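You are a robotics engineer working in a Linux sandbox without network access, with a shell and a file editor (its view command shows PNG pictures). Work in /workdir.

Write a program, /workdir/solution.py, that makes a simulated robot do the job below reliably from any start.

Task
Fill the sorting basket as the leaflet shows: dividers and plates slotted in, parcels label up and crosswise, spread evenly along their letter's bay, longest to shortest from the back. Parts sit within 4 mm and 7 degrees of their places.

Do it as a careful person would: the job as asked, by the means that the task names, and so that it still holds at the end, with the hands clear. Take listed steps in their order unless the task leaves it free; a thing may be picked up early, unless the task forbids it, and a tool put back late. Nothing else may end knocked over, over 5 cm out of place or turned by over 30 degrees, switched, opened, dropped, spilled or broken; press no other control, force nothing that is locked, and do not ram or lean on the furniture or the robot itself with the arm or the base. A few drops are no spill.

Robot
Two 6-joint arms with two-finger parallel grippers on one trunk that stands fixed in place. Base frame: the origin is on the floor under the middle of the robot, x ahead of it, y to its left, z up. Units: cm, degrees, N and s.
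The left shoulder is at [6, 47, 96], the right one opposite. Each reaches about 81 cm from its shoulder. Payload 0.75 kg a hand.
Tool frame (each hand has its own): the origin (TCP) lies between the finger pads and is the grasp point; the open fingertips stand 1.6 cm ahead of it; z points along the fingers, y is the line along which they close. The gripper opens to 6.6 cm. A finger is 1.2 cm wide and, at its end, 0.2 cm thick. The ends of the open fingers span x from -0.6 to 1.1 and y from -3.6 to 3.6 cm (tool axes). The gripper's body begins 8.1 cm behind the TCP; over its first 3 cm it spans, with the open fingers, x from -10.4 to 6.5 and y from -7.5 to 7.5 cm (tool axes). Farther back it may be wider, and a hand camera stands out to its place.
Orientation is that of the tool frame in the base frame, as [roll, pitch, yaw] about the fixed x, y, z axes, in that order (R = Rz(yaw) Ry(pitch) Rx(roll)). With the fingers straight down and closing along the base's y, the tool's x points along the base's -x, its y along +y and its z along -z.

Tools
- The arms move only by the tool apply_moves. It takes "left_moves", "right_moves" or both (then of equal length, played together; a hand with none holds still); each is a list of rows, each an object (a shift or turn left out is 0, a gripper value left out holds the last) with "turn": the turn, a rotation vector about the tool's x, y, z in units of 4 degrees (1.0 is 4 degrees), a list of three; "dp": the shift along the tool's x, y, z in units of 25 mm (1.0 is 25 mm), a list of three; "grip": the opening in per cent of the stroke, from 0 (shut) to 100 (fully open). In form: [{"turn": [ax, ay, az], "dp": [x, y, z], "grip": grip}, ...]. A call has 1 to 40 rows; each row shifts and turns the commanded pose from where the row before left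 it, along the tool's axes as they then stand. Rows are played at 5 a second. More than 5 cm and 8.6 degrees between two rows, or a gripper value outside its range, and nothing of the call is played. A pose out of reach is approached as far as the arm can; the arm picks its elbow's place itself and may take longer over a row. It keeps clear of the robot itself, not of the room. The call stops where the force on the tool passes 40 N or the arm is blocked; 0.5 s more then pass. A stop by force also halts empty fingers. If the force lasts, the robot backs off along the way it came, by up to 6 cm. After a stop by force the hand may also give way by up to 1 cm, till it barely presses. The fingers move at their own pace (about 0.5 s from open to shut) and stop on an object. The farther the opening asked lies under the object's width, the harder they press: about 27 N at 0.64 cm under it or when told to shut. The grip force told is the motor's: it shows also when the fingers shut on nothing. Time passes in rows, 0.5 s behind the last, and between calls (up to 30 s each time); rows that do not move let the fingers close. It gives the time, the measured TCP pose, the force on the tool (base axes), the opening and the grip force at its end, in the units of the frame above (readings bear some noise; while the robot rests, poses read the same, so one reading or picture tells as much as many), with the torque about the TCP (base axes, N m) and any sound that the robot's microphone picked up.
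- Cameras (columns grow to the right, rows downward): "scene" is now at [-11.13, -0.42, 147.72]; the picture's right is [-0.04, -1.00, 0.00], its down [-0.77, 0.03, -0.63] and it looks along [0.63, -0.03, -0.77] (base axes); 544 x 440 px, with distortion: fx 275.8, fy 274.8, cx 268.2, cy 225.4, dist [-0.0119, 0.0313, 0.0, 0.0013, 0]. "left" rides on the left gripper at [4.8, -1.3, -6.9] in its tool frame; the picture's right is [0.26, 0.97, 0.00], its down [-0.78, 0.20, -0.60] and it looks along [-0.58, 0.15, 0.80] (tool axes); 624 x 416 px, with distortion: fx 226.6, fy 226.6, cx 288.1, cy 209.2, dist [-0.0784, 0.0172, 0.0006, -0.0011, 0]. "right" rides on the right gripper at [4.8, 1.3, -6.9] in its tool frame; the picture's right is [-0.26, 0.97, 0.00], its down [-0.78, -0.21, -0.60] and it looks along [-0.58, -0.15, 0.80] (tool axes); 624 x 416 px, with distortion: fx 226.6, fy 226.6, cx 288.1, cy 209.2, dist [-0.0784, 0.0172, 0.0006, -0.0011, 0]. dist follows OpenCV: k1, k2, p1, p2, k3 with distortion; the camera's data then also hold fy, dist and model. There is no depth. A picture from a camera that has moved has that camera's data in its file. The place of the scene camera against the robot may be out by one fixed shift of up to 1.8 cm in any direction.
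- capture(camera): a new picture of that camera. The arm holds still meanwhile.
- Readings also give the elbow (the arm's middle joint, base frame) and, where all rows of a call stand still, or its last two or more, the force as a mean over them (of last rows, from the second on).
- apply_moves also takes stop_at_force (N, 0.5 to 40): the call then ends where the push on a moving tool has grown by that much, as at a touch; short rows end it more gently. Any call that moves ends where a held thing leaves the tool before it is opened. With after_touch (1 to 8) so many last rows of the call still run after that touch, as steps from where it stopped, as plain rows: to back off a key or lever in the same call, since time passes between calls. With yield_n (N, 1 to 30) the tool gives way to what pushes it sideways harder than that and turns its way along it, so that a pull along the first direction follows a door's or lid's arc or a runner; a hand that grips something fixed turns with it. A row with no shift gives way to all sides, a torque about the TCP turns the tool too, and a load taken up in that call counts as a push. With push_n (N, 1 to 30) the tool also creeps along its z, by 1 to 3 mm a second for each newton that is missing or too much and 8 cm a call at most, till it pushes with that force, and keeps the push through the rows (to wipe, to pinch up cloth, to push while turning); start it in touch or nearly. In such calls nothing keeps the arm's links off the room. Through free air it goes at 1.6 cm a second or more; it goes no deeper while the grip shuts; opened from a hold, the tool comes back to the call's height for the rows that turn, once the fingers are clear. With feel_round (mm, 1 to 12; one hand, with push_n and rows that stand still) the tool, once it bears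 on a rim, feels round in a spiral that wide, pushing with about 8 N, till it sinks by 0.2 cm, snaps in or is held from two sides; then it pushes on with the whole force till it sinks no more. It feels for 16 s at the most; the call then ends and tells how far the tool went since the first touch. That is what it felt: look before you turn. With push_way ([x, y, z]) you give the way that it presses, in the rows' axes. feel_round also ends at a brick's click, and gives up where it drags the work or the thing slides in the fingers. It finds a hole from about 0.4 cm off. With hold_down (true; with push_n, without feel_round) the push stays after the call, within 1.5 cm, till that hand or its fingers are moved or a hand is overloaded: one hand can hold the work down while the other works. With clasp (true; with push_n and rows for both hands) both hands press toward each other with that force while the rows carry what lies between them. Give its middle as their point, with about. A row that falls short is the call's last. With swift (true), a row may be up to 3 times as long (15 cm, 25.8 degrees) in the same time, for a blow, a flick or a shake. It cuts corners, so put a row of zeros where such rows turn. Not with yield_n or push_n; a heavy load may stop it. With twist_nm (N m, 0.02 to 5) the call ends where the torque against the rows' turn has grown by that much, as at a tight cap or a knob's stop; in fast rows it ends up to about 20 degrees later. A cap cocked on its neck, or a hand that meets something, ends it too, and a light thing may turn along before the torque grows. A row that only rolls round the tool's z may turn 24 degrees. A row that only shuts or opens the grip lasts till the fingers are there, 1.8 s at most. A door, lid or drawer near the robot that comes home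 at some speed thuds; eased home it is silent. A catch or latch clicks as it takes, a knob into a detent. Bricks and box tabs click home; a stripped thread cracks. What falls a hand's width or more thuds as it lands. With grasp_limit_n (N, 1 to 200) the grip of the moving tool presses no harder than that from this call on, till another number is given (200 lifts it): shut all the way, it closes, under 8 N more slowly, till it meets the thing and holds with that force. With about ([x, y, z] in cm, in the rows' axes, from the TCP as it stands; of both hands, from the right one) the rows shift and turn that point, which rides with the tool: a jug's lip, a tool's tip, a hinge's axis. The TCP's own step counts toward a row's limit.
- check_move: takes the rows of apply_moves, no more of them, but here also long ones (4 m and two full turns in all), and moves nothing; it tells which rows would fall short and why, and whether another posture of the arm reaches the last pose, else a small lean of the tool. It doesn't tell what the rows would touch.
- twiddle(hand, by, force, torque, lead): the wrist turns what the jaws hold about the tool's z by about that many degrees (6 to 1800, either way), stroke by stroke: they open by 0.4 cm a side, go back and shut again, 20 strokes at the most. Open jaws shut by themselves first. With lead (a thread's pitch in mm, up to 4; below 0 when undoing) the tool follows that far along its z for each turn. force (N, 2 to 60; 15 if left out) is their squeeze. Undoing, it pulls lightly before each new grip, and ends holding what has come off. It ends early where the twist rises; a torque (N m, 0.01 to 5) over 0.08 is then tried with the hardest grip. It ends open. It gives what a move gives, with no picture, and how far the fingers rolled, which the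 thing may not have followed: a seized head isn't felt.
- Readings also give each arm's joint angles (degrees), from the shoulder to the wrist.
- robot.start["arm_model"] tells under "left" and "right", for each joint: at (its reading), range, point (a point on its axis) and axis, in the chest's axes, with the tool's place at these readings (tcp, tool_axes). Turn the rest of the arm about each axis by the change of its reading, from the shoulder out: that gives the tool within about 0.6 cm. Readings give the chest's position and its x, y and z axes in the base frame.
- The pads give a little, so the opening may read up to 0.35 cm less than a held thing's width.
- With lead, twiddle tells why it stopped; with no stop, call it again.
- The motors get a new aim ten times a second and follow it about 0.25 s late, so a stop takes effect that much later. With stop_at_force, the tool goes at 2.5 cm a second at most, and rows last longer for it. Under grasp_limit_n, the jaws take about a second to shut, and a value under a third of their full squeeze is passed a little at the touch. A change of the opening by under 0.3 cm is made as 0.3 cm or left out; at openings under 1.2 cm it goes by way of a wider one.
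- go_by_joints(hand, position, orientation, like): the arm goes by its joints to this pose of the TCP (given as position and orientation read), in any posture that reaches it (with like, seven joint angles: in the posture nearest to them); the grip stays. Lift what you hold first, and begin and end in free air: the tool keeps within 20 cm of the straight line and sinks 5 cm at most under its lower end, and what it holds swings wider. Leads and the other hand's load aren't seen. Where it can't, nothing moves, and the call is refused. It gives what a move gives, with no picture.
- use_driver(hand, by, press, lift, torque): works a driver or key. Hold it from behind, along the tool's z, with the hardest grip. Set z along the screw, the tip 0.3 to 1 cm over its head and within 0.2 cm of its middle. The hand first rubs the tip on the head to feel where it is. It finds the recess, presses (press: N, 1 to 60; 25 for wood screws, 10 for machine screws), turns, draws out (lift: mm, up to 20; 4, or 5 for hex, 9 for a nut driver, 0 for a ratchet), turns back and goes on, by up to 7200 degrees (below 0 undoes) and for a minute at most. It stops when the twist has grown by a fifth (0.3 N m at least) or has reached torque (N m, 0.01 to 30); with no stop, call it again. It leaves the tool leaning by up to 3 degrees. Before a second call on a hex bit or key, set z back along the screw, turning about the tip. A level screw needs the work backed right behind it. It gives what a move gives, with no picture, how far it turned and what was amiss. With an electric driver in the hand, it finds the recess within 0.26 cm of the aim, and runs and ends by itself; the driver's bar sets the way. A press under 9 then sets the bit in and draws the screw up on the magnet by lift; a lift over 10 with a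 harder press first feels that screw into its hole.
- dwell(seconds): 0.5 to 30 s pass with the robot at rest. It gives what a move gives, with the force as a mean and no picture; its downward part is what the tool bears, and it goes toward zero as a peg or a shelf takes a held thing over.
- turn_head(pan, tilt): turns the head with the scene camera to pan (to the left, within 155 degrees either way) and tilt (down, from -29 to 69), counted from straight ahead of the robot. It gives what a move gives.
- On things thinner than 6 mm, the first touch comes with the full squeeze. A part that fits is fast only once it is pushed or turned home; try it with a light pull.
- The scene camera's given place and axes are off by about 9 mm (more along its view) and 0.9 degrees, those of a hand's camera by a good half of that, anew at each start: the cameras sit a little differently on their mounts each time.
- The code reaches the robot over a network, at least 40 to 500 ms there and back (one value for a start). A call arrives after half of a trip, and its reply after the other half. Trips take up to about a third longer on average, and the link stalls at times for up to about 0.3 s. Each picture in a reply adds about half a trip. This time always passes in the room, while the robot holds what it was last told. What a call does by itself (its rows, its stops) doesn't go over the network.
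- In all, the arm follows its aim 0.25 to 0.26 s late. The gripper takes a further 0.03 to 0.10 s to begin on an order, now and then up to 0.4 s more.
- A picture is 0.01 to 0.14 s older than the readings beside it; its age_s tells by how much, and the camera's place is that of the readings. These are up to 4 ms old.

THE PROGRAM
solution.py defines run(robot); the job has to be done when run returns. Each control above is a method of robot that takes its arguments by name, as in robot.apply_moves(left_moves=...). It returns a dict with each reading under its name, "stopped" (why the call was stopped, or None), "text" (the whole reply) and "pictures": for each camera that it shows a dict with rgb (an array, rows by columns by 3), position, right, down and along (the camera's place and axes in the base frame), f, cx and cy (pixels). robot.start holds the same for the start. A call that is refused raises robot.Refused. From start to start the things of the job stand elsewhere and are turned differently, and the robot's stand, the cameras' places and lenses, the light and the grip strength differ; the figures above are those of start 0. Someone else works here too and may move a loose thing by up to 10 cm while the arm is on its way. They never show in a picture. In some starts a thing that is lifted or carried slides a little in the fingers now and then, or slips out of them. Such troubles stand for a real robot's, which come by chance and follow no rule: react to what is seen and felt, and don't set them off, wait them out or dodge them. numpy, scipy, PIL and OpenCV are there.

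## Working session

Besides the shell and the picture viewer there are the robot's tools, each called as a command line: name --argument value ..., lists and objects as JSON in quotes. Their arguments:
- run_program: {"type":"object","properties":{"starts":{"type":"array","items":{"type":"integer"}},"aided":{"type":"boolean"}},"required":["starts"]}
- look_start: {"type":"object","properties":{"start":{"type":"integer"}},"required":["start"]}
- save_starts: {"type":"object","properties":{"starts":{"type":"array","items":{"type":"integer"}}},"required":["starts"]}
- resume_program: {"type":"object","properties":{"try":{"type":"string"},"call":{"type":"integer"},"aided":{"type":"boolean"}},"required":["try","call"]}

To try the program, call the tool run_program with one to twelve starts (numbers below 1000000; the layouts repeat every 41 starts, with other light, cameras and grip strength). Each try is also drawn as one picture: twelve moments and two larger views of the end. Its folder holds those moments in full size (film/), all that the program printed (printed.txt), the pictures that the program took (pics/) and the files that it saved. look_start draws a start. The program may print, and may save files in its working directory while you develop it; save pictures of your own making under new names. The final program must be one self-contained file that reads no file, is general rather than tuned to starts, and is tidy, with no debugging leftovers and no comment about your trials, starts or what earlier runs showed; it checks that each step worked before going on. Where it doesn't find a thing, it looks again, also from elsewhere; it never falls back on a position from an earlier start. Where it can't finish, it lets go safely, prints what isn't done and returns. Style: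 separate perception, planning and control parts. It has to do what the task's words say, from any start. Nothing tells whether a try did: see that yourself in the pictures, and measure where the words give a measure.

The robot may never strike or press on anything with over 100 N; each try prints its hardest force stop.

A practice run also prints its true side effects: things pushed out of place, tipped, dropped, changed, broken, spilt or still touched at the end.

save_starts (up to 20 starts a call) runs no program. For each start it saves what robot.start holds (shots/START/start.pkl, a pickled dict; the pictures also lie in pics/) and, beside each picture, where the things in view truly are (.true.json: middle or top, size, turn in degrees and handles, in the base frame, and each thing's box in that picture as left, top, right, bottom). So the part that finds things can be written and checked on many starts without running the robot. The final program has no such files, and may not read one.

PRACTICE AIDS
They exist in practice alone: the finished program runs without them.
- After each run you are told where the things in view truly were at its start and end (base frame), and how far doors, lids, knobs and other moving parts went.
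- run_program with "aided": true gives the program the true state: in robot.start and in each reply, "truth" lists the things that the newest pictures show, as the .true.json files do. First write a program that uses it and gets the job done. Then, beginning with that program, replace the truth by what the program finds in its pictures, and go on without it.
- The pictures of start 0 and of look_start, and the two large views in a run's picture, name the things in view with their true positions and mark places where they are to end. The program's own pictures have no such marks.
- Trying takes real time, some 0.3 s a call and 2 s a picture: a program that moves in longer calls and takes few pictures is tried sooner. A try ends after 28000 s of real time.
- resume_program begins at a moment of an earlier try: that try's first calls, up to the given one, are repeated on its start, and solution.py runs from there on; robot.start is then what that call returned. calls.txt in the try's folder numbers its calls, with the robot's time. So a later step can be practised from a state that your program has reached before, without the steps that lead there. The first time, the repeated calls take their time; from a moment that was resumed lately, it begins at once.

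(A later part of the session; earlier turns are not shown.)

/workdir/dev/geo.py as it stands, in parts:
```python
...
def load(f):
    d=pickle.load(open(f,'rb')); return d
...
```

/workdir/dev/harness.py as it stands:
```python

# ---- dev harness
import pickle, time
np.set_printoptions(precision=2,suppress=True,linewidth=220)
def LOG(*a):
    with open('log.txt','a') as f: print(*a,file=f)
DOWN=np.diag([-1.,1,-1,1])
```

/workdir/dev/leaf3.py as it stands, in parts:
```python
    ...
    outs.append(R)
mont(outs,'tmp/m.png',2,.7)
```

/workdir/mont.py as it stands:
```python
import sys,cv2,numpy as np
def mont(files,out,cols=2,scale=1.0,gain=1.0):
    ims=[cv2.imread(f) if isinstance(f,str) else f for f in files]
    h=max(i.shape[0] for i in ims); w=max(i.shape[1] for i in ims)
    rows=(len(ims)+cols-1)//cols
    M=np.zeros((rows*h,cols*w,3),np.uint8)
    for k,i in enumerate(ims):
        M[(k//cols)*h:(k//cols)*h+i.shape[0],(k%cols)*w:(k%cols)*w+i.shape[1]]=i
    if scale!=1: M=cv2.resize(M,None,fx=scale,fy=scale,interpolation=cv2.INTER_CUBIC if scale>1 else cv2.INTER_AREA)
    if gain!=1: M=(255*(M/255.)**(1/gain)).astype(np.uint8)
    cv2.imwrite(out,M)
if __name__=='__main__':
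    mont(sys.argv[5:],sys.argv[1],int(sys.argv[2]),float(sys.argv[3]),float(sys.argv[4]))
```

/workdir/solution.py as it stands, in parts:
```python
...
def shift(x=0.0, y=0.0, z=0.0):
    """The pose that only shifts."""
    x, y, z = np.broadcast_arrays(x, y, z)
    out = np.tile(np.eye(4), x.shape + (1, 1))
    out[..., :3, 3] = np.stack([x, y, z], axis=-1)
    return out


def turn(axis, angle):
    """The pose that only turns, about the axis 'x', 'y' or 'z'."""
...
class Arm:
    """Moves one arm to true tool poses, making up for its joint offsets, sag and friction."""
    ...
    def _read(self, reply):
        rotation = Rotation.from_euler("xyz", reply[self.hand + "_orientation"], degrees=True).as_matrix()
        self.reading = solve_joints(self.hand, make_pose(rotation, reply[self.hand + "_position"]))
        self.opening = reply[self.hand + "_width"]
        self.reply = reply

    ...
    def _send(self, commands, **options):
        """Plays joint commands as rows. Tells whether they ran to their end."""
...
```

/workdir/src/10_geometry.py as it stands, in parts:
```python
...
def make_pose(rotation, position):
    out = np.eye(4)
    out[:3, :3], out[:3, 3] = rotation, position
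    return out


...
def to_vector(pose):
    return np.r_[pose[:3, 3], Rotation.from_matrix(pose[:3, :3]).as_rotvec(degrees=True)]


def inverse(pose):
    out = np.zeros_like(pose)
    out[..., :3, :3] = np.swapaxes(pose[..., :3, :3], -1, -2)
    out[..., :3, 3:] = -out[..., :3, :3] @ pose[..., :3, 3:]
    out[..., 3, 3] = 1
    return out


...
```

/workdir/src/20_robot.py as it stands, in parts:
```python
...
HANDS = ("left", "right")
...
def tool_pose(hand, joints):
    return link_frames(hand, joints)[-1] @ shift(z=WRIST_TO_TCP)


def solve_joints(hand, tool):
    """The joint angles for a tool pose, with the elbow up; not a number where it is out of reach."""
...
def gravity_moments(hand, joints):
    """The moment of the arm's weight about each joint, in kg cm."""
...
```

```bash
cd /workdir; sed -n 1,62p runs/008_start31/log.txt | cut -c1-150; grep -A6 '^\[\[' runs/008_start31/log.txt
```

```text
l 4.0 17 dp [-0.07 -0.28 -0.08] dq [ 0.56  0.38 -0.27 -0.16  0.22  0.37] [-1 -1  1  1 -1 -1] 
first
goal [ 38.3    2.27 104.14 -19.42  50.55 -43.06]
l 8.9 8 dp [-0.   -0.12  0.02] dq [-0.06 -0.1   0.13  0.42 -0.49 -0.78] [ 1  1  1 -1 -1 -1] 
l 10.0 2 dp [ 0.03 -0.09  0.06] dq [ 0.19  0.08 -0.15 -0.34  0.07  0.01] [ 1  1 -1 -1  1  1] 
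l 11.0 2 dp [ 0.07  0.16 -0.04] dq [-0.19  0.05 -0.   -0.05  0.1   0.37] [-1 -1  1  1 -1  1] 
l 12.1 2 dp [-0.18 -0.21 -0.09] dq [ 0.37  0.02  0.13 -0.03 -0.05  0.48] [ 1 -1  1  1 -1 -1] 
l 13.2 2 dp [0.16 0.16 0.04] dq [-0.34  0.03 -0.12  0.16 -0.02 -0.51] [-1 -1 -1  1 -1 -1] 
l 14.2 2 dp [-0.04 -0.18  0.09] dq [ 0.28 -0.02 -0.09 -0.19 -0.04  0.21] [ 1 -1  1 -1 -1  1] 
l 15.2 2 dp [0.11 0.13 0.06] dq [-0.22 -0.05 -0.02 -0.01 -0.07 -0.07] [-1 -1  1  1 -1 -1] 
down
l 17.3 7 dp [ 0.24  0.38 -0.31] dq [-0.52  0.5  -0.16 -0.09  0.28 -0.64] [-1  1  1 -1 -1  1] 
l 18.3 2 dp [-0.24 -0.37 -0.26] dq [ 0.58  0.32  0.02 -0.01  0.01  0.34] [ 1 -1  1  1 -1  1] 
l 19.6 2 dp [0.13 0.21 0.18] dq [-0.41 -0.26  0.02  0.26 -0.1   0.08] [-1 -1  1  1 -1 -1] 
l 20.6 2 dp [-0.14 -0.12  0.13] dq [ 0.41 -0.27  0.22 -0.6  -0.06  0.24] [ 1  1  1 -1  1 -1] 
l 21.7 2 dp [ 0.02  0.09 -0.07] dq [-0.19  0.14 -0.16  0.39  0.29 -0.13] [-1  1 -1  1  1 -1] 
down
l 23.5 6 dp [ 0.19  0.37 -0.23] dq [-0.42  0.17  0.29 -0.53 -0.32  0.18] [-1  1  1 -1 -1  1] 
goal [ 36.78  40.75  37.1   10.57  93.05 128.09]
l 31.0 19 dp [0.26 0.18 0.16] dq [-0.25  0.57 -1.39 -0.14  0.84  0.19] [-1  1 -1  1  1  1] 
l 32.1 2 dp [-0.19 -0.28  0.05] dq [ 0.26 -0.02 -0.03  0.23 -0.09  0.09] [ 1 -1  1  1 -1 -1] 
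l 33.3 2 dp [0.37 0.46 0.06] dq [-0.42 -0.12  0.05 -0.51 -0.04 -0.23] [-1 -1  1 -1  1 -1] 
l 34.3 2 dp [-0.34 -0.32 -0.18] dq [ 0.32 -0.21  0.77  0.43 -0.42 -0.16] [ 1  1 -1  1  1  1] 
l 35.4 2 dp [ 0.17  0.33 -0.06] dq [-0.14 -0.03  0.06 -0.65  0.18  0.3 ] [-1  1 -1 -1  1  1] 
l 36.6 2 dp [-0.27 -0.43 -0.01] dq [ 0.36  0.    0.09  0.45 -0.27  0.07] [ 1  1 -1  1 -1 -1] 
l 37.6 2 dp [ 0.36  0.43 -0.03] dq [-0.44  0.11 -0.2  -0.37  0.17  0.05] [-1  1 -1 -1  1 -1] 
down
l 40.1 9 dp [0.5  0.35 0.95] dq [-0.45 -0.02 -1.75 -0.39  0.98  0.3 ] [-1 -1  1 -1 -1 -1] 
l 41.1 2 dp [-0.35 -0.41 -0.06] dq [ 0.33  0.01  0.17  0.63 -0.12 -0.33] [ 1  1  1  1 -1 -1] 
l 42.2 2 dp [ 0.29  0.45 -0.15] dq [-0.39 -0.08  0.36 -0.44 -0.14 -0.01] [-1  1 -1 -1  1  1] 
l 43.2 2 dp [-0.36 -0.29 -0.09] dq [ 0.4  -0.17  0.48  0.18 -0.18  0.12] [ 1  1 -1  1  1  1] 
l 44.3 2 dp [ 0.27  0.42 -0.11] dq [-0.41  0.    0.15 -0.27  0.05 -0.22] [-1  1 -1 -1  1 -1] 
down
l 46.2 6 dp [0.2  0.14 0.95] dq [-0.37 -0.68 -0.47  0.4   0.25  0.2 ] [-1 -1  1  1 -1 -1] 
goal [ 46.23  31.9   50.    -2.13  87.24 -44.37]
l 51.6 10 dp [ 0.   -0.1   0.46] dq [ 0.2  -0.61  0.29 -0.33 -0.67 -0.12] [ 1 -1 -1 -1  1 -1] 
l 52.6 2 dp [0.02 0.39 0.29] dq [-0.35 -0.57  0.39  0.15  0.25 -0.05] [-1  1 -1  1  1  1] 
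l 53.8 2 dp [-0.27 -0.16 -0.05] dq [ 0.4   0.06 -0.04 -0.21  0.26 -0.04] [ 1  1 -1 -1 -1  1] 
l 54.8 2 dp [ 0.32  0.05 -0.04] dq [-0.33  0.05  0.06  0.13 -0.59  0.05] [-1 -1  1  1 -1  1] 
l 55.9 2 dp [-0.16 -0.26 -0.1 ] dq [ 0.39  0.04  0.15 -0.22 -0.32  0.01] [ 1 -1 -1 -1  1  1] 
l 56.9 2 dp [0.08 0.32 0.15] dq [-0.33 -0.05 -0.24  0.11  0.66  0.13] [-1 -1 -1  1  1  1] 
l 58.0 2 dp [-0.01 -0.16  0.21] dq [ 0.09  0.13 -0.58  0.1   0.17 -0.18] [ 1  1  1 -1 -1 -1] 
down
l 60.2 8 dp [-0.01 -0.39  0.55] dq [ 0.39  0.34 -1.55 -0.27  0.72 -0.08] [ 1 -1  1 -1 -1  1] 
l 61.3 2 dp [ 0.02  0.25 -0.28] dq [-0.29 -0.36  1.13  0.26 -0.69  0.12] [-1 -1  1  1 -1  1] 
l 62.3 2 dp [-0.2   0.1  -0.01] dq [ 0.07 -0.36  0.6   0.04 -0.03 -0.25] [ 1  1 -1 -1  1 -1] 
l 63.4 2 dp [0.18 0.07 0.15] dq [-0.15  0.11 -0.44 -0.11  0.21  0.17] [-1  1 -1 -1  1  1] 
l 64.5 2 dp [-0.17 -0.34  0.15] dq [ 0.28  0.17 -0.54  0.26  0.17  0.09] [ 1 -1  1  1 -1 -1] 
down
l 66.4 6 dp [-0.05 -0.52  0.02] dq [ 0.29  0.61 -1.04  0.35  0.15 -0.03] [ 1  1  1  1 -1  1] 
goal [ 55.61  29.46  61.36 -17.84  75.03  57.7 ]
l 69.4 8 dp [-0.1  -0.04  0.06] dq [ 0.29 -0.08  0.12 -0.52  0.04 -0.07] [ 1 -1  1 -1 -1  1] 
l 70.4 2 dp [ 0.21  0.17 -0.01] dq [-0.38 -0.16  0.27  0.28 -0.34  0.07] [-1  1 -1  1 -1  1] 
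l 71.6 2 dp [-0.18 -0.08  0.04] dq [ 0.3  -0.11  0.16 -0.29  0.03  0.08] [ 1  1 -1 -1  1 -1] 
l 72.6 2 dp [0.1  0.16 0.06] dq [-0.25  0.07 -0.3   0.24  0.47 -0.16] [-1  1 -1  1  1 -1] 
l 73.7 2 dp [-0.04 -0.18  0.18] dq [ 0.2   0.05 -0.35 -0.18  0.05 -0.05] [ 1 -1  1 -1 -1  1] 
l 74.7 2 dp [0.17 0.03 0.03] dq [-0.13  0.04 -0.07 -0.11 -0.16 -0.02] [-1 -1  1  1 -1  1] 
l 75.8 2 dp [-0.17 -0.13 -0.06] dq [ 0.06  0.02 -0.02  0.48  0.02  0.04] [ 1 -1  1  1  1  1] 
down
l 77.8 7 dp [-0.11 -0.06 -0.05] dq [ 0.1  -0.14  0.34  0.07 -0.32  0.12] [ 1  1  1 -1 -1  1] 
l 78.8 2 dp [ 0.11  0.22 -0.35] dq [-0.2   0.2   0.29 -0.07 -0.   -0.11] [-1  1 -1 -1  1 -1] 
l 79.9 2 dp [-0.31 -0.21  0.1 ] dq [ 0.36  0.17 -0.56  0.18  0.76 -0.01] [ 1 -1 -1  1  1  1] 
[[-0.    0.    0.25  0.  ]
 [ 0.07  0.01  0.43  0.  ]
 [-0.34  0.01  0.33 -0.  ]
 [ 0.02  0.02  0.34 -0.01]
 [-0.03  0.04  0.1   0.01]
 [ 0.02  0.    0.17  0.  ]] 123.76156520843506
l 200.1 17 dp [-0.07  0.06  0.11] dq [-0.26 -0.53  0.22  0.15 -0.3  -0.25] [-1 -1  1  1  1  1] 
--
[[-0.03  0.    0.08  0.  ]
 [ 0.14  0.01  0.08  0.01]
 [-0.24  0.01  0.43 -0.  ]
 [-0.03  0.05  0.2   0.  ]
 [ 0.03  0.06  0.11 -0.  ]
 [-0.02  0.    0.31  0.  ]] 78.65025639533997
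r 379.9 23 dp [0.06 0.06 0.14] dq [ 0.15 -0.06 -0.22 -0.03 -0.02  0.05] [-1 -1  1  1  1 -1] 
```

```bash
cd /workdir && python3 - <<'EOF'
import pickle,numpy as np,cv2,sys
from mont import mont
exec(open('src/10_geometry.py').read());exec(open('src/20_robot.py').read())
np.set_printoptions(precision=2,suppress=True,linewidth=220)
D=pickle.load(open('runs/008_start31/D.pkl','rb'))
ims=[]
for h in HANDS:
    E=[d for d in D if d[0]==h][1:]
    C=np.array([d[2] for d in E]);R=np.array([d[3] for d in E]);n=np.array([d[5] for d in E]);M=gravity_moments(h,R)
    for j in range(6):
        A=np.c_[np.ones(len(C)),M[:,j]];w=np.linalg.lstsq(A,(R-C)[:,j],rcond=None)[0];b=A@w
        im=np.full((300,300,3),255,np.uint8);sc=100
        cv2.line(im,(150,0),(150,300),(200,200,200));cv2.line(im,(0,150),(300,150),(200,200,200));cv2.line(im,(0,300),(300,0),(200,200,200))
        for k in range(1,len(C)):
            if n[k]==2:
                x=C[k,j]+b[k]-R[k-1,j];y=R[k,j]-R[k-1,j]
                cv2.circle(im,(int(150+x*sc),int(150-y*sc)),2,(0,0,200),-1)
        cv2.putText(im,f'{h} q{j+1} {w[0]:.2f} {w[1]:.4f}',(3,12),0,.45,0);ims.append(im)
mont(ims,'tmp/m.png',6)
E=[d for d in D if d[0]=='right'][1:]
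for a,b in list(zip(E,E[1:]))[:36]: print(b[5],'dcmd',b[2]-a[2],'dread',b[3]-a[3],'lag',b[3]-b[2])
EOF
```

```text
2 dcmd [ 0.17  0.92 -1.12 -0.52  0.79  0.64] dread [ 0.15  0.04 -0.25 -0.36  0.7   0.45] lag [-0.08  0.46  0.75  0.27  0.24 -0.2 ]
2 dcmd [ 0.    0.09  1.26  0.43 -0.83 -0.5 ] dread [-0.05 -0.01  0.36  0.08 -0.43 -0.27] lag [-0.13  0.36 -0.15 -0.08  0.64  0.03]
2 dcmd [ 0.05  0.1  -1.23  0.06  0.52  0.45] dread [-0.03  0.02 -0.01  0.39 -0.11 -0.1 ] lag [-0.21  0.29  1.07  0.26  0.01 -0.52]
2 dcmd [ 0.08  0.08 -0.16 -0.63  0.17  0.21] dread [ 0.12  0.04 -0.09 -0.77  0.06  0.34] lag [-0.17  0.25  1.14  0.11 -0.11 -0.39]
2 dcmd [-0.06  0.04 -0.07  0.73  0.12 -0.47] dread [ 0.07 -0.02 -0.29  0.37  0.26  0.01] lag [-0.04  0.19  0.91 -0.25  0.04  0.09]
7 dcmd [ 0.    1.3   6.   -1.64 -6.16  2.6 ] dread [-0.11  1.02  4.99 -0.78 -5.56  1.71] lag [-0.15 -0.09 -0.1   0.61  0.64 -0.8 ]
2 dcmd [ 0.    0.34 -1.35 -0.38 -0.1   0.26] dread [ 0.05  0.51 -0.34 -0.57 -0.32  0.62] lag [-0.09  0.08  0.91  0.43  0.41 -0.44]
2 dcmd [-0.06 -0.97  1.11  0.48  0.69 -0.7 ] dread [ 0.13 -0.02  0.18 -0.12 -0.06  0.1 ] lag [ 0.1   1.03 -0.02 -0.17 -0.34  0.35]
2 dcmd [-0.19 -0.15 -1.19  0.31  0.29 -0.45] dread [-0.15  0.01 -0.44  0.3   0.78 -0.78] lag [ 0.15  1.19  0.73 -0.18  0.14  0.03]
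2 dcmd [-0.05 -0.16  1.37  0.   -0.94  0.66] dread [-0.08 -0.01  0.54  0.13 -0.63  0.28] lag [ 0.11  1.34 -0.11 -0.05  0.46 -0.35]
6 dcmd [-0.    2.33  2.71 -1.45 -3.68  1.61] dread [-0.29  1.06  2.95 -0.86 -4.13  1.25] lag [-0.18  0.07  0.14  0.53  0.01 -0.7 ]
9 dcmd [  8.58   6.35 -18.5   -2.35  17.94  95.93] dread [  8.56   6.66 -17.97  -2.43  18.06  96.32] lag [-0.21  0.38  0.67  0.46  0.13 -0.31]
2 dcmd [ 0.23 -0.97  1.29 -0.14 -0.59  0.08] dread [ 0.29 -0.05  0.37 -0.13 -0.2   0.42] lag [-0.16  1.3  -0.25  0.47  0.52  0.02]
2 dcmd [-0.17 -0.11  0.32  0.   -0.12 -0.72] dread [ 0.05  0.01  0.63 -0.51 -0.29 -0.35] lag [ 0.07  1.43  0.05 -0.03  0.35  0.39]
2 dcmd [-0.11 -0.12 -0.91  0.78  0.46  0.  ] dread [-0.09 -0.01 -0.07  0.68 -0.   -0.2 ] lag [ 0.09  1.54  0.9  -0.13 -0.11  0.2 ]
2 dcmd [ 0.   -0.12 -0.24 -0.48  0.18  0.6 ] dread [-0.09 -0.15 -0.11 -0.    0.1   0.1 ] lag [-0.    1.51  1.02  0.35 -0.19 -0.29]
2 dcmd [ 0.19  0.84 -0.13 -0.19  0.08  0.11] dread [-0.01 -0.01 -0.05 -0.33  0.    0.1 ] lag [-0.2   0.66  1.1   0.21 -0.27 -0.31]
2 dcmd [ 0.08  0.05 -0.07  0.43  0.08  0.  ] dread [ 0.03  0.02 -0.04 -0.    0.03  0.02] lag [-0.25  0.63  1.13 -0.22 -0.31 -0.28]
7 dcmd [-0.    1.22  5.22 -1.48 -5.55  2.32] dread [ 0.06  0.92  3.85 -0.51 -4.93  2.22] lag [-0.19  0.33 -0.24  0.75  0.31 -0.39]
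2 dcmd [ 0.    0.33  0.46 -0.42 -0.19  0.1 ] dread [ 0.04  0.27  0.53 -0.67 -0.08  0.35] lag [-0.15  0.26 -0.16  0.5   0.42 -0.13]
2 dcmd [-0.17  0.06 -0.68  0.54 -0.12 -0.64] dread [ 0.02  0.07  0.08  0.19 -0.29 -0.29] lag [0.04 0.27 0.6  0.15 0.25 0.22]
2 dcmd [-0.07  0.   -0.16  0.06  0.45  0.  ] dread [ 0.03  0.02 -0.   -0.06  0.09  0.06] lag [ 0.14  0.29  0.76  0.03 -0.11  0.28]
2 dcmd [-0.1  -0.83 -0.16  0.12  0.08  0.  ] dread [-0.22  0.01 -0.1   0.33  0.23 -0.38] lag [ 0.02  1.13  0.81  0.24  0.03 -0.1 ]
5 dcmd [ 0.    2.27  3.46 -1.29 -3.79  2.23] dread [-0.06  1.51  2.44 -1.22 -3.38  2.24] lag [-0.05  0.37 -0.21  0.3   0.44 -0.09]
5 dcmd [ -1.71   1.76 -13.22  -2.78  10.    -4.52] dread [ -1.52   1.37 -11.86  -2.46   9.32  -4.31] lag [ 0.15 -0.02  1.15  0.62 -0.23  0.12]
2 dcmd [-0.06  0.42 -0.44 -0.29  0.28  0.48] dread [-0.11  0.63 -0.72 -0.45  0.65 -0.04] lag [ 0.1   0.19  0.87  0.46  0.14 -0.4 ]
2 dcmd [ 0.17 -1.08  1.04  0.45 -0.73  0.19] dread [ 0.11 -0.03  0.06 -0.08 -0.29  0.58] lag [ 0.04  1.24 -0.11 -0.06  0.58 -0.01]
2 dcmd [-0.18 -0.18  0.23  0.24 -0.07 -0.73] dread [ 0.03  0.04  0.55  0.01 -0.33 -0.1 ] lag [ 0.24  1.47  0.2  -0.29  0.32  0.62]
2 dcmd [-0.08 -0.22 -1.07  0.23  0.62 -0.29] dread [-0.16 -0.13 -0.22  0.59  0.04 -0.88] lag [ 0.16  1.56  1.06  0.07 -0.26  0.04]
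2 dcmd [ 0.2  -0.09 -0.1  -0.65  0.22  0.92] dread [-0.01 -0.22 -0.06 -0.48  0.13  0.87] lag [-0.05  1.43  1.1   0.24 -0.35 -0.01]
2 dcmd [ 0.09  0.99 -0.04  0.4   0.09 -0.62] dread [ 0.01  0.02 -0.43  0.31  0.39 -0.64] lag [-0.13  0.45  0.7   0.15 -0.05 -0.02]
7 dcmd [ 0.    1.14  5.43 -1.61 -5.39  3.22] dread [ 0.2   0.62  5.07 -1.7  -5.36  3.49] lag [ 0.07 -0.06  0.34  0.05 -0.01  0.25]
2 dcmd [-0.24  0.62 -1.08  0.6   0.53 -0.74] dread [-0.04  0.91 -0.53  0.28  0.58 -0.38] lag [ 0.26  0.23  0.9  -0.26  0.04  0.61]
2 dcmd [-0.08 -1.16  0.95  0.   -0.79  0.  ] dread [-0.27 -0.05  0.01  0.48 -0.4  -0.92] lag [ 0.07  1.34 -0.04  0.21  0.43 -0.31]
2 dcmd [ 0.31 -0.24  0.19 -0.74  0.    1.23] dread [ 0.02 -0.01  0.04 -0.24 -0.02  0.85] lag [-0.22  1.57 -0.19  0.71  0.41 -0.7 ]
2 dcmd [ 0.17 -0.23  0.15 -0.21  0.    0.  ] dread [ 0.35 -0.05  0.15 -0.84  0.03  0.67] lag [-0.05  1.75 -0.19  0.08  0.44 -0.03]
```

View /workdir/tmp/m.png

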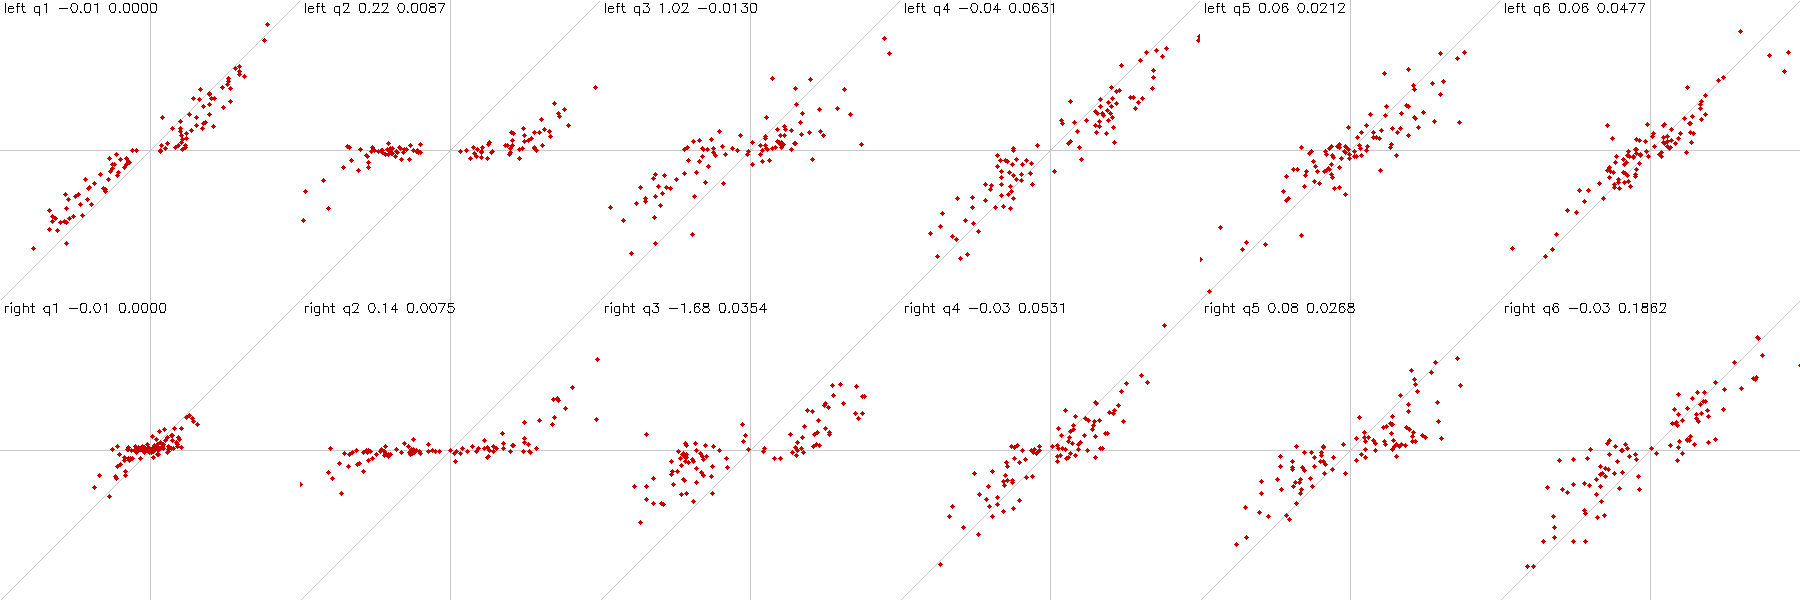

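```bash
cd /workdir && python3 - <<'EOF'
import pickle,numpy as np,glob
exec(open('src/10_geometry.py').read());exec(open('src/20_robot.py').read())
np.set_printoptions(precision=3,suppress=True,linewidth=220)
for h in HANDS:
    E=[];M=[];M2=[];dq=[]
    for f in sorted(glob.glob('runs/006_start31/k*.pkl')+glob.glob('runs/005_start31/b*.pkl')):
        d=pickle.load(open(f,'rb'))
        if d['cam']!=h: continue
        T=make_pose(Rotation.from_euler('xyz',d[h+'_orientation'],degrees=True).as_matrix(),d[h+'_position']);q=np.delete(d[h+'_joint angles'],2)
        c=d['pictures'][h];C=make_pose(np.array([c['right'],c['down'],c['along']]).T,c['position']);Q=tool_pose(h,q)
        E.append(to_vector(inverse(Q)@T));M.append(to_vector(inverse(T)@C));M2.append(to_vector(inverse(Q)@C));dq.append(solve_joints(h,T)-q)
    for n,X in(('fk(q) vs pose',E),('cam in pose',M),('cam in fk',M2),('dq',dq)): print(h,n,len(X),np.mean(X,0),np.std(X,0))
print(d['text'][:1500])
EOF
```

```text
left fk(q) vs pose 39 [-0.006  0.003 -0.002  0.013 -0.032 -0.037] [0.029 0.022 0.031 0.056 0.054 0.051]
left cam in pose 39 [  4.751  -1.303  -6.98  -31.191 -24.001  72.363] [0.054 0.06  0.044 0.058 0.056 0.05 ]
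left cam in fk 39 [  4.748  -1.302  -6.98  -31.207 -24.025  72.317] [0.059 0.057 0.04  0.055 0.057 0.061]
left dq 39 [-0.003 -0.027  0.047  0.004 -0.021  0.032] [0.032 0.079 0.137 0.041 0.099 0.056]
right fk(q) vs pose 38 [-0.015 -0.    -0.012  0.    -0.056  0.05 ] [0.028 0.024 0.029 0.055 0.05  0.049]
right cam in pose 38 [  4.794   1.207  -6.88  -25.661 -33.343 100.725] [0.096 0.076 0.051 0.075 0.092 0.056]
right cam in fk 38 [  4.785   1.211  -6.888 -25.7   -33.398 100.765] [0.094 0.071 0.05  0.08  0.1   0.057]
right dq 38 [ 0.008 -0.017  0.005  0.019 -0.008  0.052] [0.035 0.048 0.083 0.061 0.08  0.056]
taken
```

```bash
cd /workdir && cat > dev/e6.py <<'EOF'
def run(robot):
    h='left';a=Arm(robot,h);s=1
    T=shift(42,15,102)@turn('y',-15)@turn('z',90)@DOWN;q=solve_joints(h,T);p,o=T[:3,3],Rotation.from_matrix(T[:3,:3]).as_euler('xyz',degrees=True)
    def L(n): LOG('%-8s'%n,a.reply['time_s'],'cmd',a.command-q,'read',a.reading-q,'dp',(tool_pose(h,a.reading)-T)[:3,3],'dR',to_vector(tool_pose(h,a.reading)@inverse(T))[3:])
    a._read(robot.go_by_joints(hand=h,position=p.tolist(),orientation=o.tolist(),like=np.insert(q,2,0).tolist()));a.command=q.copy();L('go');LOG(q)
    for i in range(2): a._read(robot.dwell(seconds=.5));L('dwell')
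    for i in range(4): a._send(a.command[None]);L('zero')
    for j,st in((5,.3),(0,.15),(2,.3)):
        for i in range(8):
            a._send((a.command+np.eye(6)[j]*st*(1 if i<5 else -1))[None]);L('q%d'%(j+1))
            if i in(2,6): a._read(robot.dwell(seconds=.5));L('dwell')
    LOG(a.reply['text'])
EOF
cat src/10*.py src/20*.py src/60*.py dev/harness.py dev/e6.py > solution.py
```

```text
(no output)
```

run_program --starts '[31]' --aided true

```text
start 31: the program ran to its end; ended at 35 s after 37 calls; force stops 0; side effects: none; picture: runs/009_start31/film.png
truly, at the start (base frame, cm): basket divider middle [40.0, -35.0, 79.7], turned -90.0 degrees; basket divider middle [40.0, -40.2, 79.7], turned -90.0 degrees; blue letter plate middle [45.0, -26.5, 78.5], turned -90.0 degrees; green letter plate middle [54.0, -26.5, 78.5], turned -90.0 degrees; yellow letter plate middle [49.5, -26.5, 78.5], turned -90.0 degrees; thick parcel middle [43.5, 41.8, 77.8], turned 93.0 degrees; flat parcel middle [35.5, -27.0, 76.7], turned -98.0 degrees; roll parcel middle [26.5, 27.5, 77.0], turned -78.0 degrees; tiny parcel middle [49.8, 39.4, 76.7], turned -65.0 degrees; long parcel middle [26.5, 38.5, 77.3], turned -95.0 degrees; short parcel middle [44.2, 27.8, 77.1], turned -86.0 degrees; slim parcel middle [34.6, 42.6, 76.8], turned -174.0 degrees; wide parcel middle [26.5, -27.0, 77.1], turned -83.0 degrees; square parcel middle [35.3, 28.5, 77.4], turned -94.0 degrees; stubby parcel middle [61.7, 14.2, 76.4], turned -50.0 degrees; sorting basket middle [41.2, 1.0, 82.2], turned -90.0 degrees
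truly, at the end (base frame, cm): basket divider middle [40.0, -35.0, 79.7], turned -90.0 degrees; basket divider middle [40.0, -40.2, 79.7], turned -90.0 degrees; blue letter plate middle [45.0, -26.5, 78.5], turned -90.0 degrees; green letter plate middle [54.0, -26.5, 78.5], turned -90.0 degrees; yellow letter plate middle [49.5, -26.5, 78.5], turned -90.0 degrees; thick parcel middle [43.5, 41.8, 77.8], turned 93.0 degrees; flat parcel middle [35.5, -27.0, 76.7], turned -98.0 degrees; roll parcel middle [26.5, 27.5, 77.0], turned -78.0 degrees; tiny parcel middle [49.8, 39.4, 76.7], turned -65.0 degrees; long parcel middle [26.5, 38.5, 77.3], turned -95.0 degrees; short parcel middle [44.2, 27.8, 77.1], turned -86.0 degrees; slim parcel middle [34.6, 42.6, 76.8], turned -174.0 degrees; wide parcel middle [26.5, -27.0, 77.1], turned -83.0 degrees; square parcel middle [35.3, 28.5, 77.4], turned -94.0 degrees; stubby parcel middle [61.7, 14.2, 76.4], turned -50.0 degrees; sorting basket middle [41.2, 1.0, 82.2], turned -90.0 degrees
```

```bash
cd /workdir && cat runs/009*/log.txt | cut -c1-190
```

```text
go       1.9 cmd [0. 0. 0. 0. 0. 0.] read [ 0.12  1.73  0.16  0.17  0.08 -0.4 ] dp [-0.06 -0.16 -1.56] dR [ 1.41  1.49 -0.48]
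[ 46.07  17.02  76.12 -11.05  76.57 137.67]
dwell    3.0 cmd [0. 0. 0. 0. 0. 0.] read [ 0.11  1.75  0.09  0.13  0.19 -0.12] dp [-0.05 -0.14 -1.54] dR [ 1.4   1.5  -0.18]
dwell    4.2 cmd [0. 0. 0. 0. 0. 0.] read [ 0.12  1.73  0.1   0.13  0.2  -0.11] dp [-0.06 -0.14 -1.53] dR [ 1.4   1.5  -0.18]
zero     5.0 cmd [0. 0. 0. 0. 0. 0.] read [ 0.11  1.72  0.11  0.13  0.21 -0.12] dp [-0.06 -0.13 -1.52] dR [ 1.4   1.5  -0.18]
zero     5.9 cmd [0. 0. 0. 0. 0. 0.] read [ 0.1   1.7   0.11  0.13  0.22 -0.13] dp [-0.06 -0.12 -1.51] dR [ 1.4   1.5  -0.18]
zero     6.7 cmd [0. 0. 0. 0. 0. 0.] read [ 0.1   1.7   0.1   0.13  0.23 -0.14] dp [-0.06 -0.12 -1.5 ] dR [ 1.4   1.5  -0.18]
zero     7.6 cmd [0. 0. 0. 0. 0. 0.] read [ 0.09  1.68  0.1   0.13  0.24 -0.15] dp [-0.06 -0.11 -1.49] dR [ 1.4   1.5  -0.18]
q6       8.4 cmd [0.  0.  0.  0.  0.  0.3] read [0.1  1.59 0.25 0.08 0.1  0.19] dp [-0.06 -0.09 -1.49] dR [1.3  1.4  0.12]
q6       9.2 cmd [0.  0.  0.  0.  0.  0.6] read [0.09 1.59 0.23 0.08 0.15 0.69] dp [-0.06 -0.08 -1.48] dR [1.19 1.41 0.61]
q6       10.1 cmd [0.  0.  0.  0.  0.  0.9] read [0.08 1.58 0.23 0.08 0.15 0.68] dp [-0.06 -0.07 -1.47] dR [1.19 1.41 0.61]
dwell    11.2 cmd [0.  0.  0.  0.  0.  0.9] read [0.08 1.57 0.22 0.08 0.17 0.68] dp [-0.06 -0.07 -1.46] dR [1.19 1.41 0.61]
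q6       12.0 cmd [0.  0.  0.  0.  0.  1.2] read [0.08 1.51 0.31 0.01 0.08 1.11] dp [-0.05 -0.05 -1.45] dR [1.09 1.31 1.01]
q6       12.9 cmd [0.  0.  0.  0.  0.  1.5] read [ 0.1   1.51  0.3  -0.06  0.03  1.56] dp [-0.03 -0.06 -1.44] dR [0.99 1.21 1.41]
q6       13.7 cmd [0.  0.  0.  0.  0.  1.2] read [ 0.09  1.5   0.33 -0.06  0.02  1.55] dp [-0.03 -0.05 -1.44] dR [0.99 1.21 1.41]
q6       14.6 cmd [0.  0.  0.  0.  0.  0.9] read [0.03 1.52 0.27 0.16 0.09 1.05] dp [-0.05 -0.06 -1.45] dR [0.99 1.41 1.01]
dwell    15.7 cmd [0.  0.  0.  0.  0.  0.9] read [-0.01  1.45  0.36  0.23 -0.01  1.02] dp [-0.05 -0.05 -1.44] dR [0.89 1.41 1.01]
q6       16.5 cmd [0.  0.  0.  0.  0.  0.6] read [ 0.03  1.43  0.39 -0.03 -0.03  0.88] dp [-0.01 -0.01 -1.42] dR [1.09 1.21 0.81]
q1       17.4 cmd [0.15 0.   0.   0.   0.   0.6 ] read [ 0.02  1.41  0.37 -0.03 -0.    0.86] dp [-0.01  0.   -1.4 ] dR [1.09 1.21 0.81]
q1       18.2 cmd [0.3 0.  0.  0.  0.  0.6] read [ 0.08  1.39  0.4  -0.02 -0.01  0.82] dp [-0.05 -0.03 -1.39] dR [1.09 1.21 0.71]
q1       19.1 cmd [0.45 0.   0.   0.   0.   0.6 ] read [ 0.19  1.38  0.45  0.13 -0.07  0.73] dp [-0.15 -0.14 -1.42] dR [0.99 1.3  0.51]
dwell    20.2 cmd [0.45 0.   0.   0.   0.   0.6 ] read [ 0.21  1.35  0.47  0.13 -0.06  0.75] dp [-0.17 -0.14 -1.41] dR [0.99 1.3  0.51]
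q1       21.0 cmd [0.6 0.  0.  0.  0.  0.6] read [ 0.3   1.29  0.52  0.13 -0.06  0.74] dp [-0.24 -0.18 -1.39] dR [1.   1.3  0.41]
q1       21.9 cmd [0.75 0.   0.   0.   0.   0.6 ] read [ 0.34  1.29  0.5   0.13 -0.03  0.77] dp [-0.26 -0.2  -1.38] dR [1.   1.3  0.41]
q1       22.8 cmd [0.6 0.  0.  0.  0.  0.6] read [ 0.36  1.27  0.52  0.14 -0.04  0.69] dp [-0.28 -0.21 -1.37] dR [1.   1.3  0.31]
q1       23.6 cmd [0.45 0.   0.   0.   0.   0.6 ] read [ 0.37  1.28  0.48  0.14 -0.01  0.69] dp [-0.28 -0.22 -1.36] dR [1.   1.3  0.31]
dwell    24.7 cmd [0.45 0.   0.   0.   0.   0.6 ] read [ 0.37  1.25  0.51  0.14 -0.01  0.69] dp [-0.29 -0.21 -1.35] dR [1.   1.3  0.31]
q1       25.6 cmd [0.3 0.  0.  0.  0.  0.6] read [ 0.36  1.23  0.51  0.15 -0.02  0.58] dp [-0.29 -0.21 -1.34] dR [1.   1.3  0.21]
q3       26.4 cmd [0.3 0.  0.3 0.  0.  0.6] read [ 0.39  1.22  0.52  0.15 -0.    0.61] dp [-0.31 -0.22 -1.33] dR [1.   1.3  0.21]
q3       27.3 cmd [0.3 0.  0.6 0.  0.  0.6] read [0.4  1.25 0.76 0.16 0.   0.62] dp [-0.38 -0.16 -1.5 ] dR [1.2  1.5  0.22]
q3       28.3 cmd [0.3 0.  0.9 0.  0.  0.6] read [ 0.38  1.25  1.08  0.17 -0.03  0.61] dp [-0.45 -0.07 -1.68] dR [1.4  1.7  0.22]
dwell    29.4 cmd [0.3 0.  0.9 0.  0.  0.6] read [ 0.38  1.22  1.13  0.16 -0.05  0.62] dp [-0.46 -0.06 -1.68] dR [1.4  1.7  0.22]
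q3       30.2 cmd [0.3 0.  1.2 0.  0.  0.6] read [ 0.39  1.17  1.3   0.17 -0.03  0.63] dp [-0.52 -0.01 -1.74] dR [1.5  1.8  0.22]
q3       31.1 cmd [0.3 0.  1.5 0.  0.  0.6] read [ 0.38  1.16  1.4  -0.04 -0.04  0.64] dp [-0.49  0.07 -1.77] dR [1.7  1.7  0.23]
q3       32.0 cmd [0.3 0.  1.2 0.  0.  0.6] read [ 0.41  1.12  1.46 -0.12  0.02  0.67] dp [-0.52  0.1  -1.77] dR [1.8  1.7  0.23]
q3       32.9 cmd [0.3 0.  0.9 0.  0.  0.6] read [0.4  1.17 1.41 0.03 0.01 0.64] dp [-0.53  0.06 -1.79] dR [1.7  1.8  0.23]
dwell    34.0 cmd [0.3 0.  0.9 0.  0.  0.6] read [0.4  1.16 1.38 0.03 0.05 0.63] dp [-0.53  0.06 -1.77] dR [1.7  1.8  0.23]
q3       34.8 cmd [0.3 0.  0.6 0.  0.  0.6] read [0.3  1.15 1.24 0.12 0.1  0.51] dp [-0.47  0.08 -1.69] dR [1.6  1.8  0.23]
time_s: 34.8
left_position: [41.53, 15.08, 100.31]
left_orientation: [-166.8, 1.6, -89.8]
left_wrist_force: [-1.4, 1.0, -1.2]
left_torque: [-0.03, -0.09, 0.0]
left_width: 6.61
left_grip_force: 0.1
left_joint angles: [46.4, 18.2, 0.0, 77.3, -10.9, 76.7, 138.2]
left_elbow: [16.39, 36.1, 122.62]
right_position: [34.07, -32.44, 104.81]
right_orientation: [-179.7, -0.4, -179.9]
right_wrist_force: [0.5, 0.3, -0.2]
right_torque: [-0.03, 0.03, -0.01]
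right_width: 6.61
right_grip_force: 0.0
right_joint angles: [27.5, -7.8, 0.0, 101.1, -0.1, 87.2, 27.3]
right_elbow: [7.6, -46.2, 126.5]
left joints allow a turn about the tool's z of: [310.0, -30.0]
chest position: [-0.01, 0.01, 96.01]
chest axes: [[1.0, 0.0, 0.0], [0.0, 1.0, 0.0], [0.0, 0.0, 1.0]]
head pan, tilt: [2.5, 54.4]
```

```bash
cd /workdir && cat > dev/e6.py <<'EOF'
def run(robot):
    h='left';a=Arm(robot,h);s=1;D=[]
    T=shift(42,15,102)@turn('y',-15)@turn('z',90)@DOWN;q=solve_joints(h,T);p,o=T[:3,3],Rotation.from_matrix(T[:3,:3]).as_euler('xyz',degrees=True)
    a._read(robot.go_by_joints(hand=h,position=p.tolist(),orientation=o.tolist(),like=np.insert(q,2,0).tolist()));a.command=q.copy()
    for st in (np.array([.1,0,0,0,0,0]),np.array([0,0,0,0,.15,0]),np.array([0,.15,0,0,0,0]),np.array([.1,-.15,.15,.15,-.15,.15])):
        for i in range(40):
            a._send((a.command+st*(1 if i<20 else -1))[None]);D.append((a.command-q,a.reading-q,np.delete(a.reply[h+'_joint angles'],2)-q,a.reply[h+'_wrist_force']))
    pickle.dump(D,open('D.pkl','wb'))
EOF
cat src/10*.py src/20*.py src/60*.py dev/harness.py dev/e6.py > solution.py
cat > dev/plot.py <<'EOF'
import numpy as np,cv2
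COL=[(0,0,0),(0,0,220),(0,150,0),(220,0,0),(0,140,220),(160,0,160)]
def plot(series,w=1500,h=200,title='',lo=None,hi=None,step=.5):
    im=np.full((h,w,3),255,np.uint8);A=np.concatenate(series);lo=A.min()-.1 if lo is None else lo;hi=A.max()+.1 if hi is None else hi
    Y=lambda v:(h-(np.array(v)-lo)/(hi-lo)*h).astype(int)
    for v in np.arange(np.ceil(lo/step)*step,hi,step): cv2.line(im,(0,int(Y(v))),(w,int(Y(v))),(220,220,220));cv2.putText(im,'%.1f'%v,(0,int(Y(v))),0,.35,0)
    for s,c in zip(series,COL):
        P=np.c_[np.linspace(30,w-5,len(s)).astype(int),Y(s)];cv2.polylines(im,[P],False,c,1,cv2.LINE_AA)
        for p in P: cv2.circle(im,tuple(map(int,p)),2,c,-1)
    cv2.putText(im,title,(40,12),0,.45,0);return im
EOF
```

```text
(no output)
```

run_program --starts '[31]' --aided true

```text
start 31: the program ran to its end; ended at 138 s after 161 calls; force stops 0; side effects: none; picture: runs/010_start31/film.png
truly, at the start (base frame, cm): basket divider middle [40.0, -35.0, 79.7], turned -90.0 degrees; basket divider middle [40.0, -40.2, 79.7], turned -90.0 degrees; blue letter plate middle [45.0, -26.5, 78.5], turned -90.0 degrees; green letter plate middle [54.0, -26.5, 78.5], turned -90.0 degrees; yellow letter plate middle [49.5, -26.5, 78.5], turned -90.0 degrees; thick parcel middle [43.5, 41.8, 77.8], turned 93.0 degrees; flat parcel middle [35.5, -27.0, 76.7], turned -98.0 degrees; roll parcel middle [26.5, 27.5, 77.0], turned -78.0 degrees; tiny parcel middle [49.8, 39.4, 76.7], turned -65.0 degrees; long parcel middle [26.5, 38.5, 77.3], turned -95.0 degrees; short parcel middle [44.2, 27.8, 77.1], turned -86.0 degrees; slim parcel middle [34.6, 42.6, 76.8], turned -174.0 degrees; wide parcel middle [26.5, -27.0, 77.1], turned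 -83.0 degrees; square parcel middle [35.3, 28.5, 77.4], turned -94.0 degrees; stubby parcel middle [61.7, 14.2, 76.4], turned -50.0 degrees; sorting basket middle [41.2, 1.0, 82.2], turned -90.0 degrees
truly, at the end (base frame, cm): basket divider middle [40.0, -35.0, 79.7], turned -90.0 degrees; basket divider middle [40.0, -40.2, 79.7], turned -90.0 degrees; blue letter plate middle [45.0, -26.5, 78.5], turned -90.0 degrees; green letter plate middle [54.0, -26.5, 78.5], turned -90.0 degrees; yellow letter plate middle [49.5, -26.5, 78.5], turned -90.0 degrees; thick parcel middle [43.5, 41.8, 77.8], turned 93.0 degrees; flat parcel middle [35.5, -27.0, 76.7], turned -98.0 degrees; roll parcel middle [26.5, 27.5, 77.0], turned -78.0 degrees; tiny parcel middle [49.8, 39.4, 76.7], turned -65.0 degrees; long parcel middle [26.5, 38.5, 77.3], turned -95.0 degrees; short parcel middle [44.2, 27.8, 77.1], turned -86.0 degrees; slim parcel middle [34.6, 42.6, 76.8], turned -174.0 degrees; wide parcel middle [26.5, -27.0, 77.1], turned -83.0 degrees; square parcel middle [35.3, 28.5, 77.4], turned -94.0 degrees; stubby parcel middle [61.7, 14.2, 76.4], turned -50.0 degrees; sorting basket middle [41.2, 1.0, 82.2], turned -90.0 degrees
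```

```bash
cd /workdir && python3 - <<'EOF'
import pickle,glob,sys;sys.path.insert(0,'dev')
from plot import *
D=pickle.load(open(glob.glob('runs/010*/D.pkl')[0],'rb'));C,R,J,F=[np.array(x) for x in zip(*D)]
cv2.imwrite('tmp/m.png',np.vstack([plot([C[:,j],R[:,j],J[:,j]],title='q%d'%(j+1)) for j in range(6)]))
EOF
```

```text
(no output)
```

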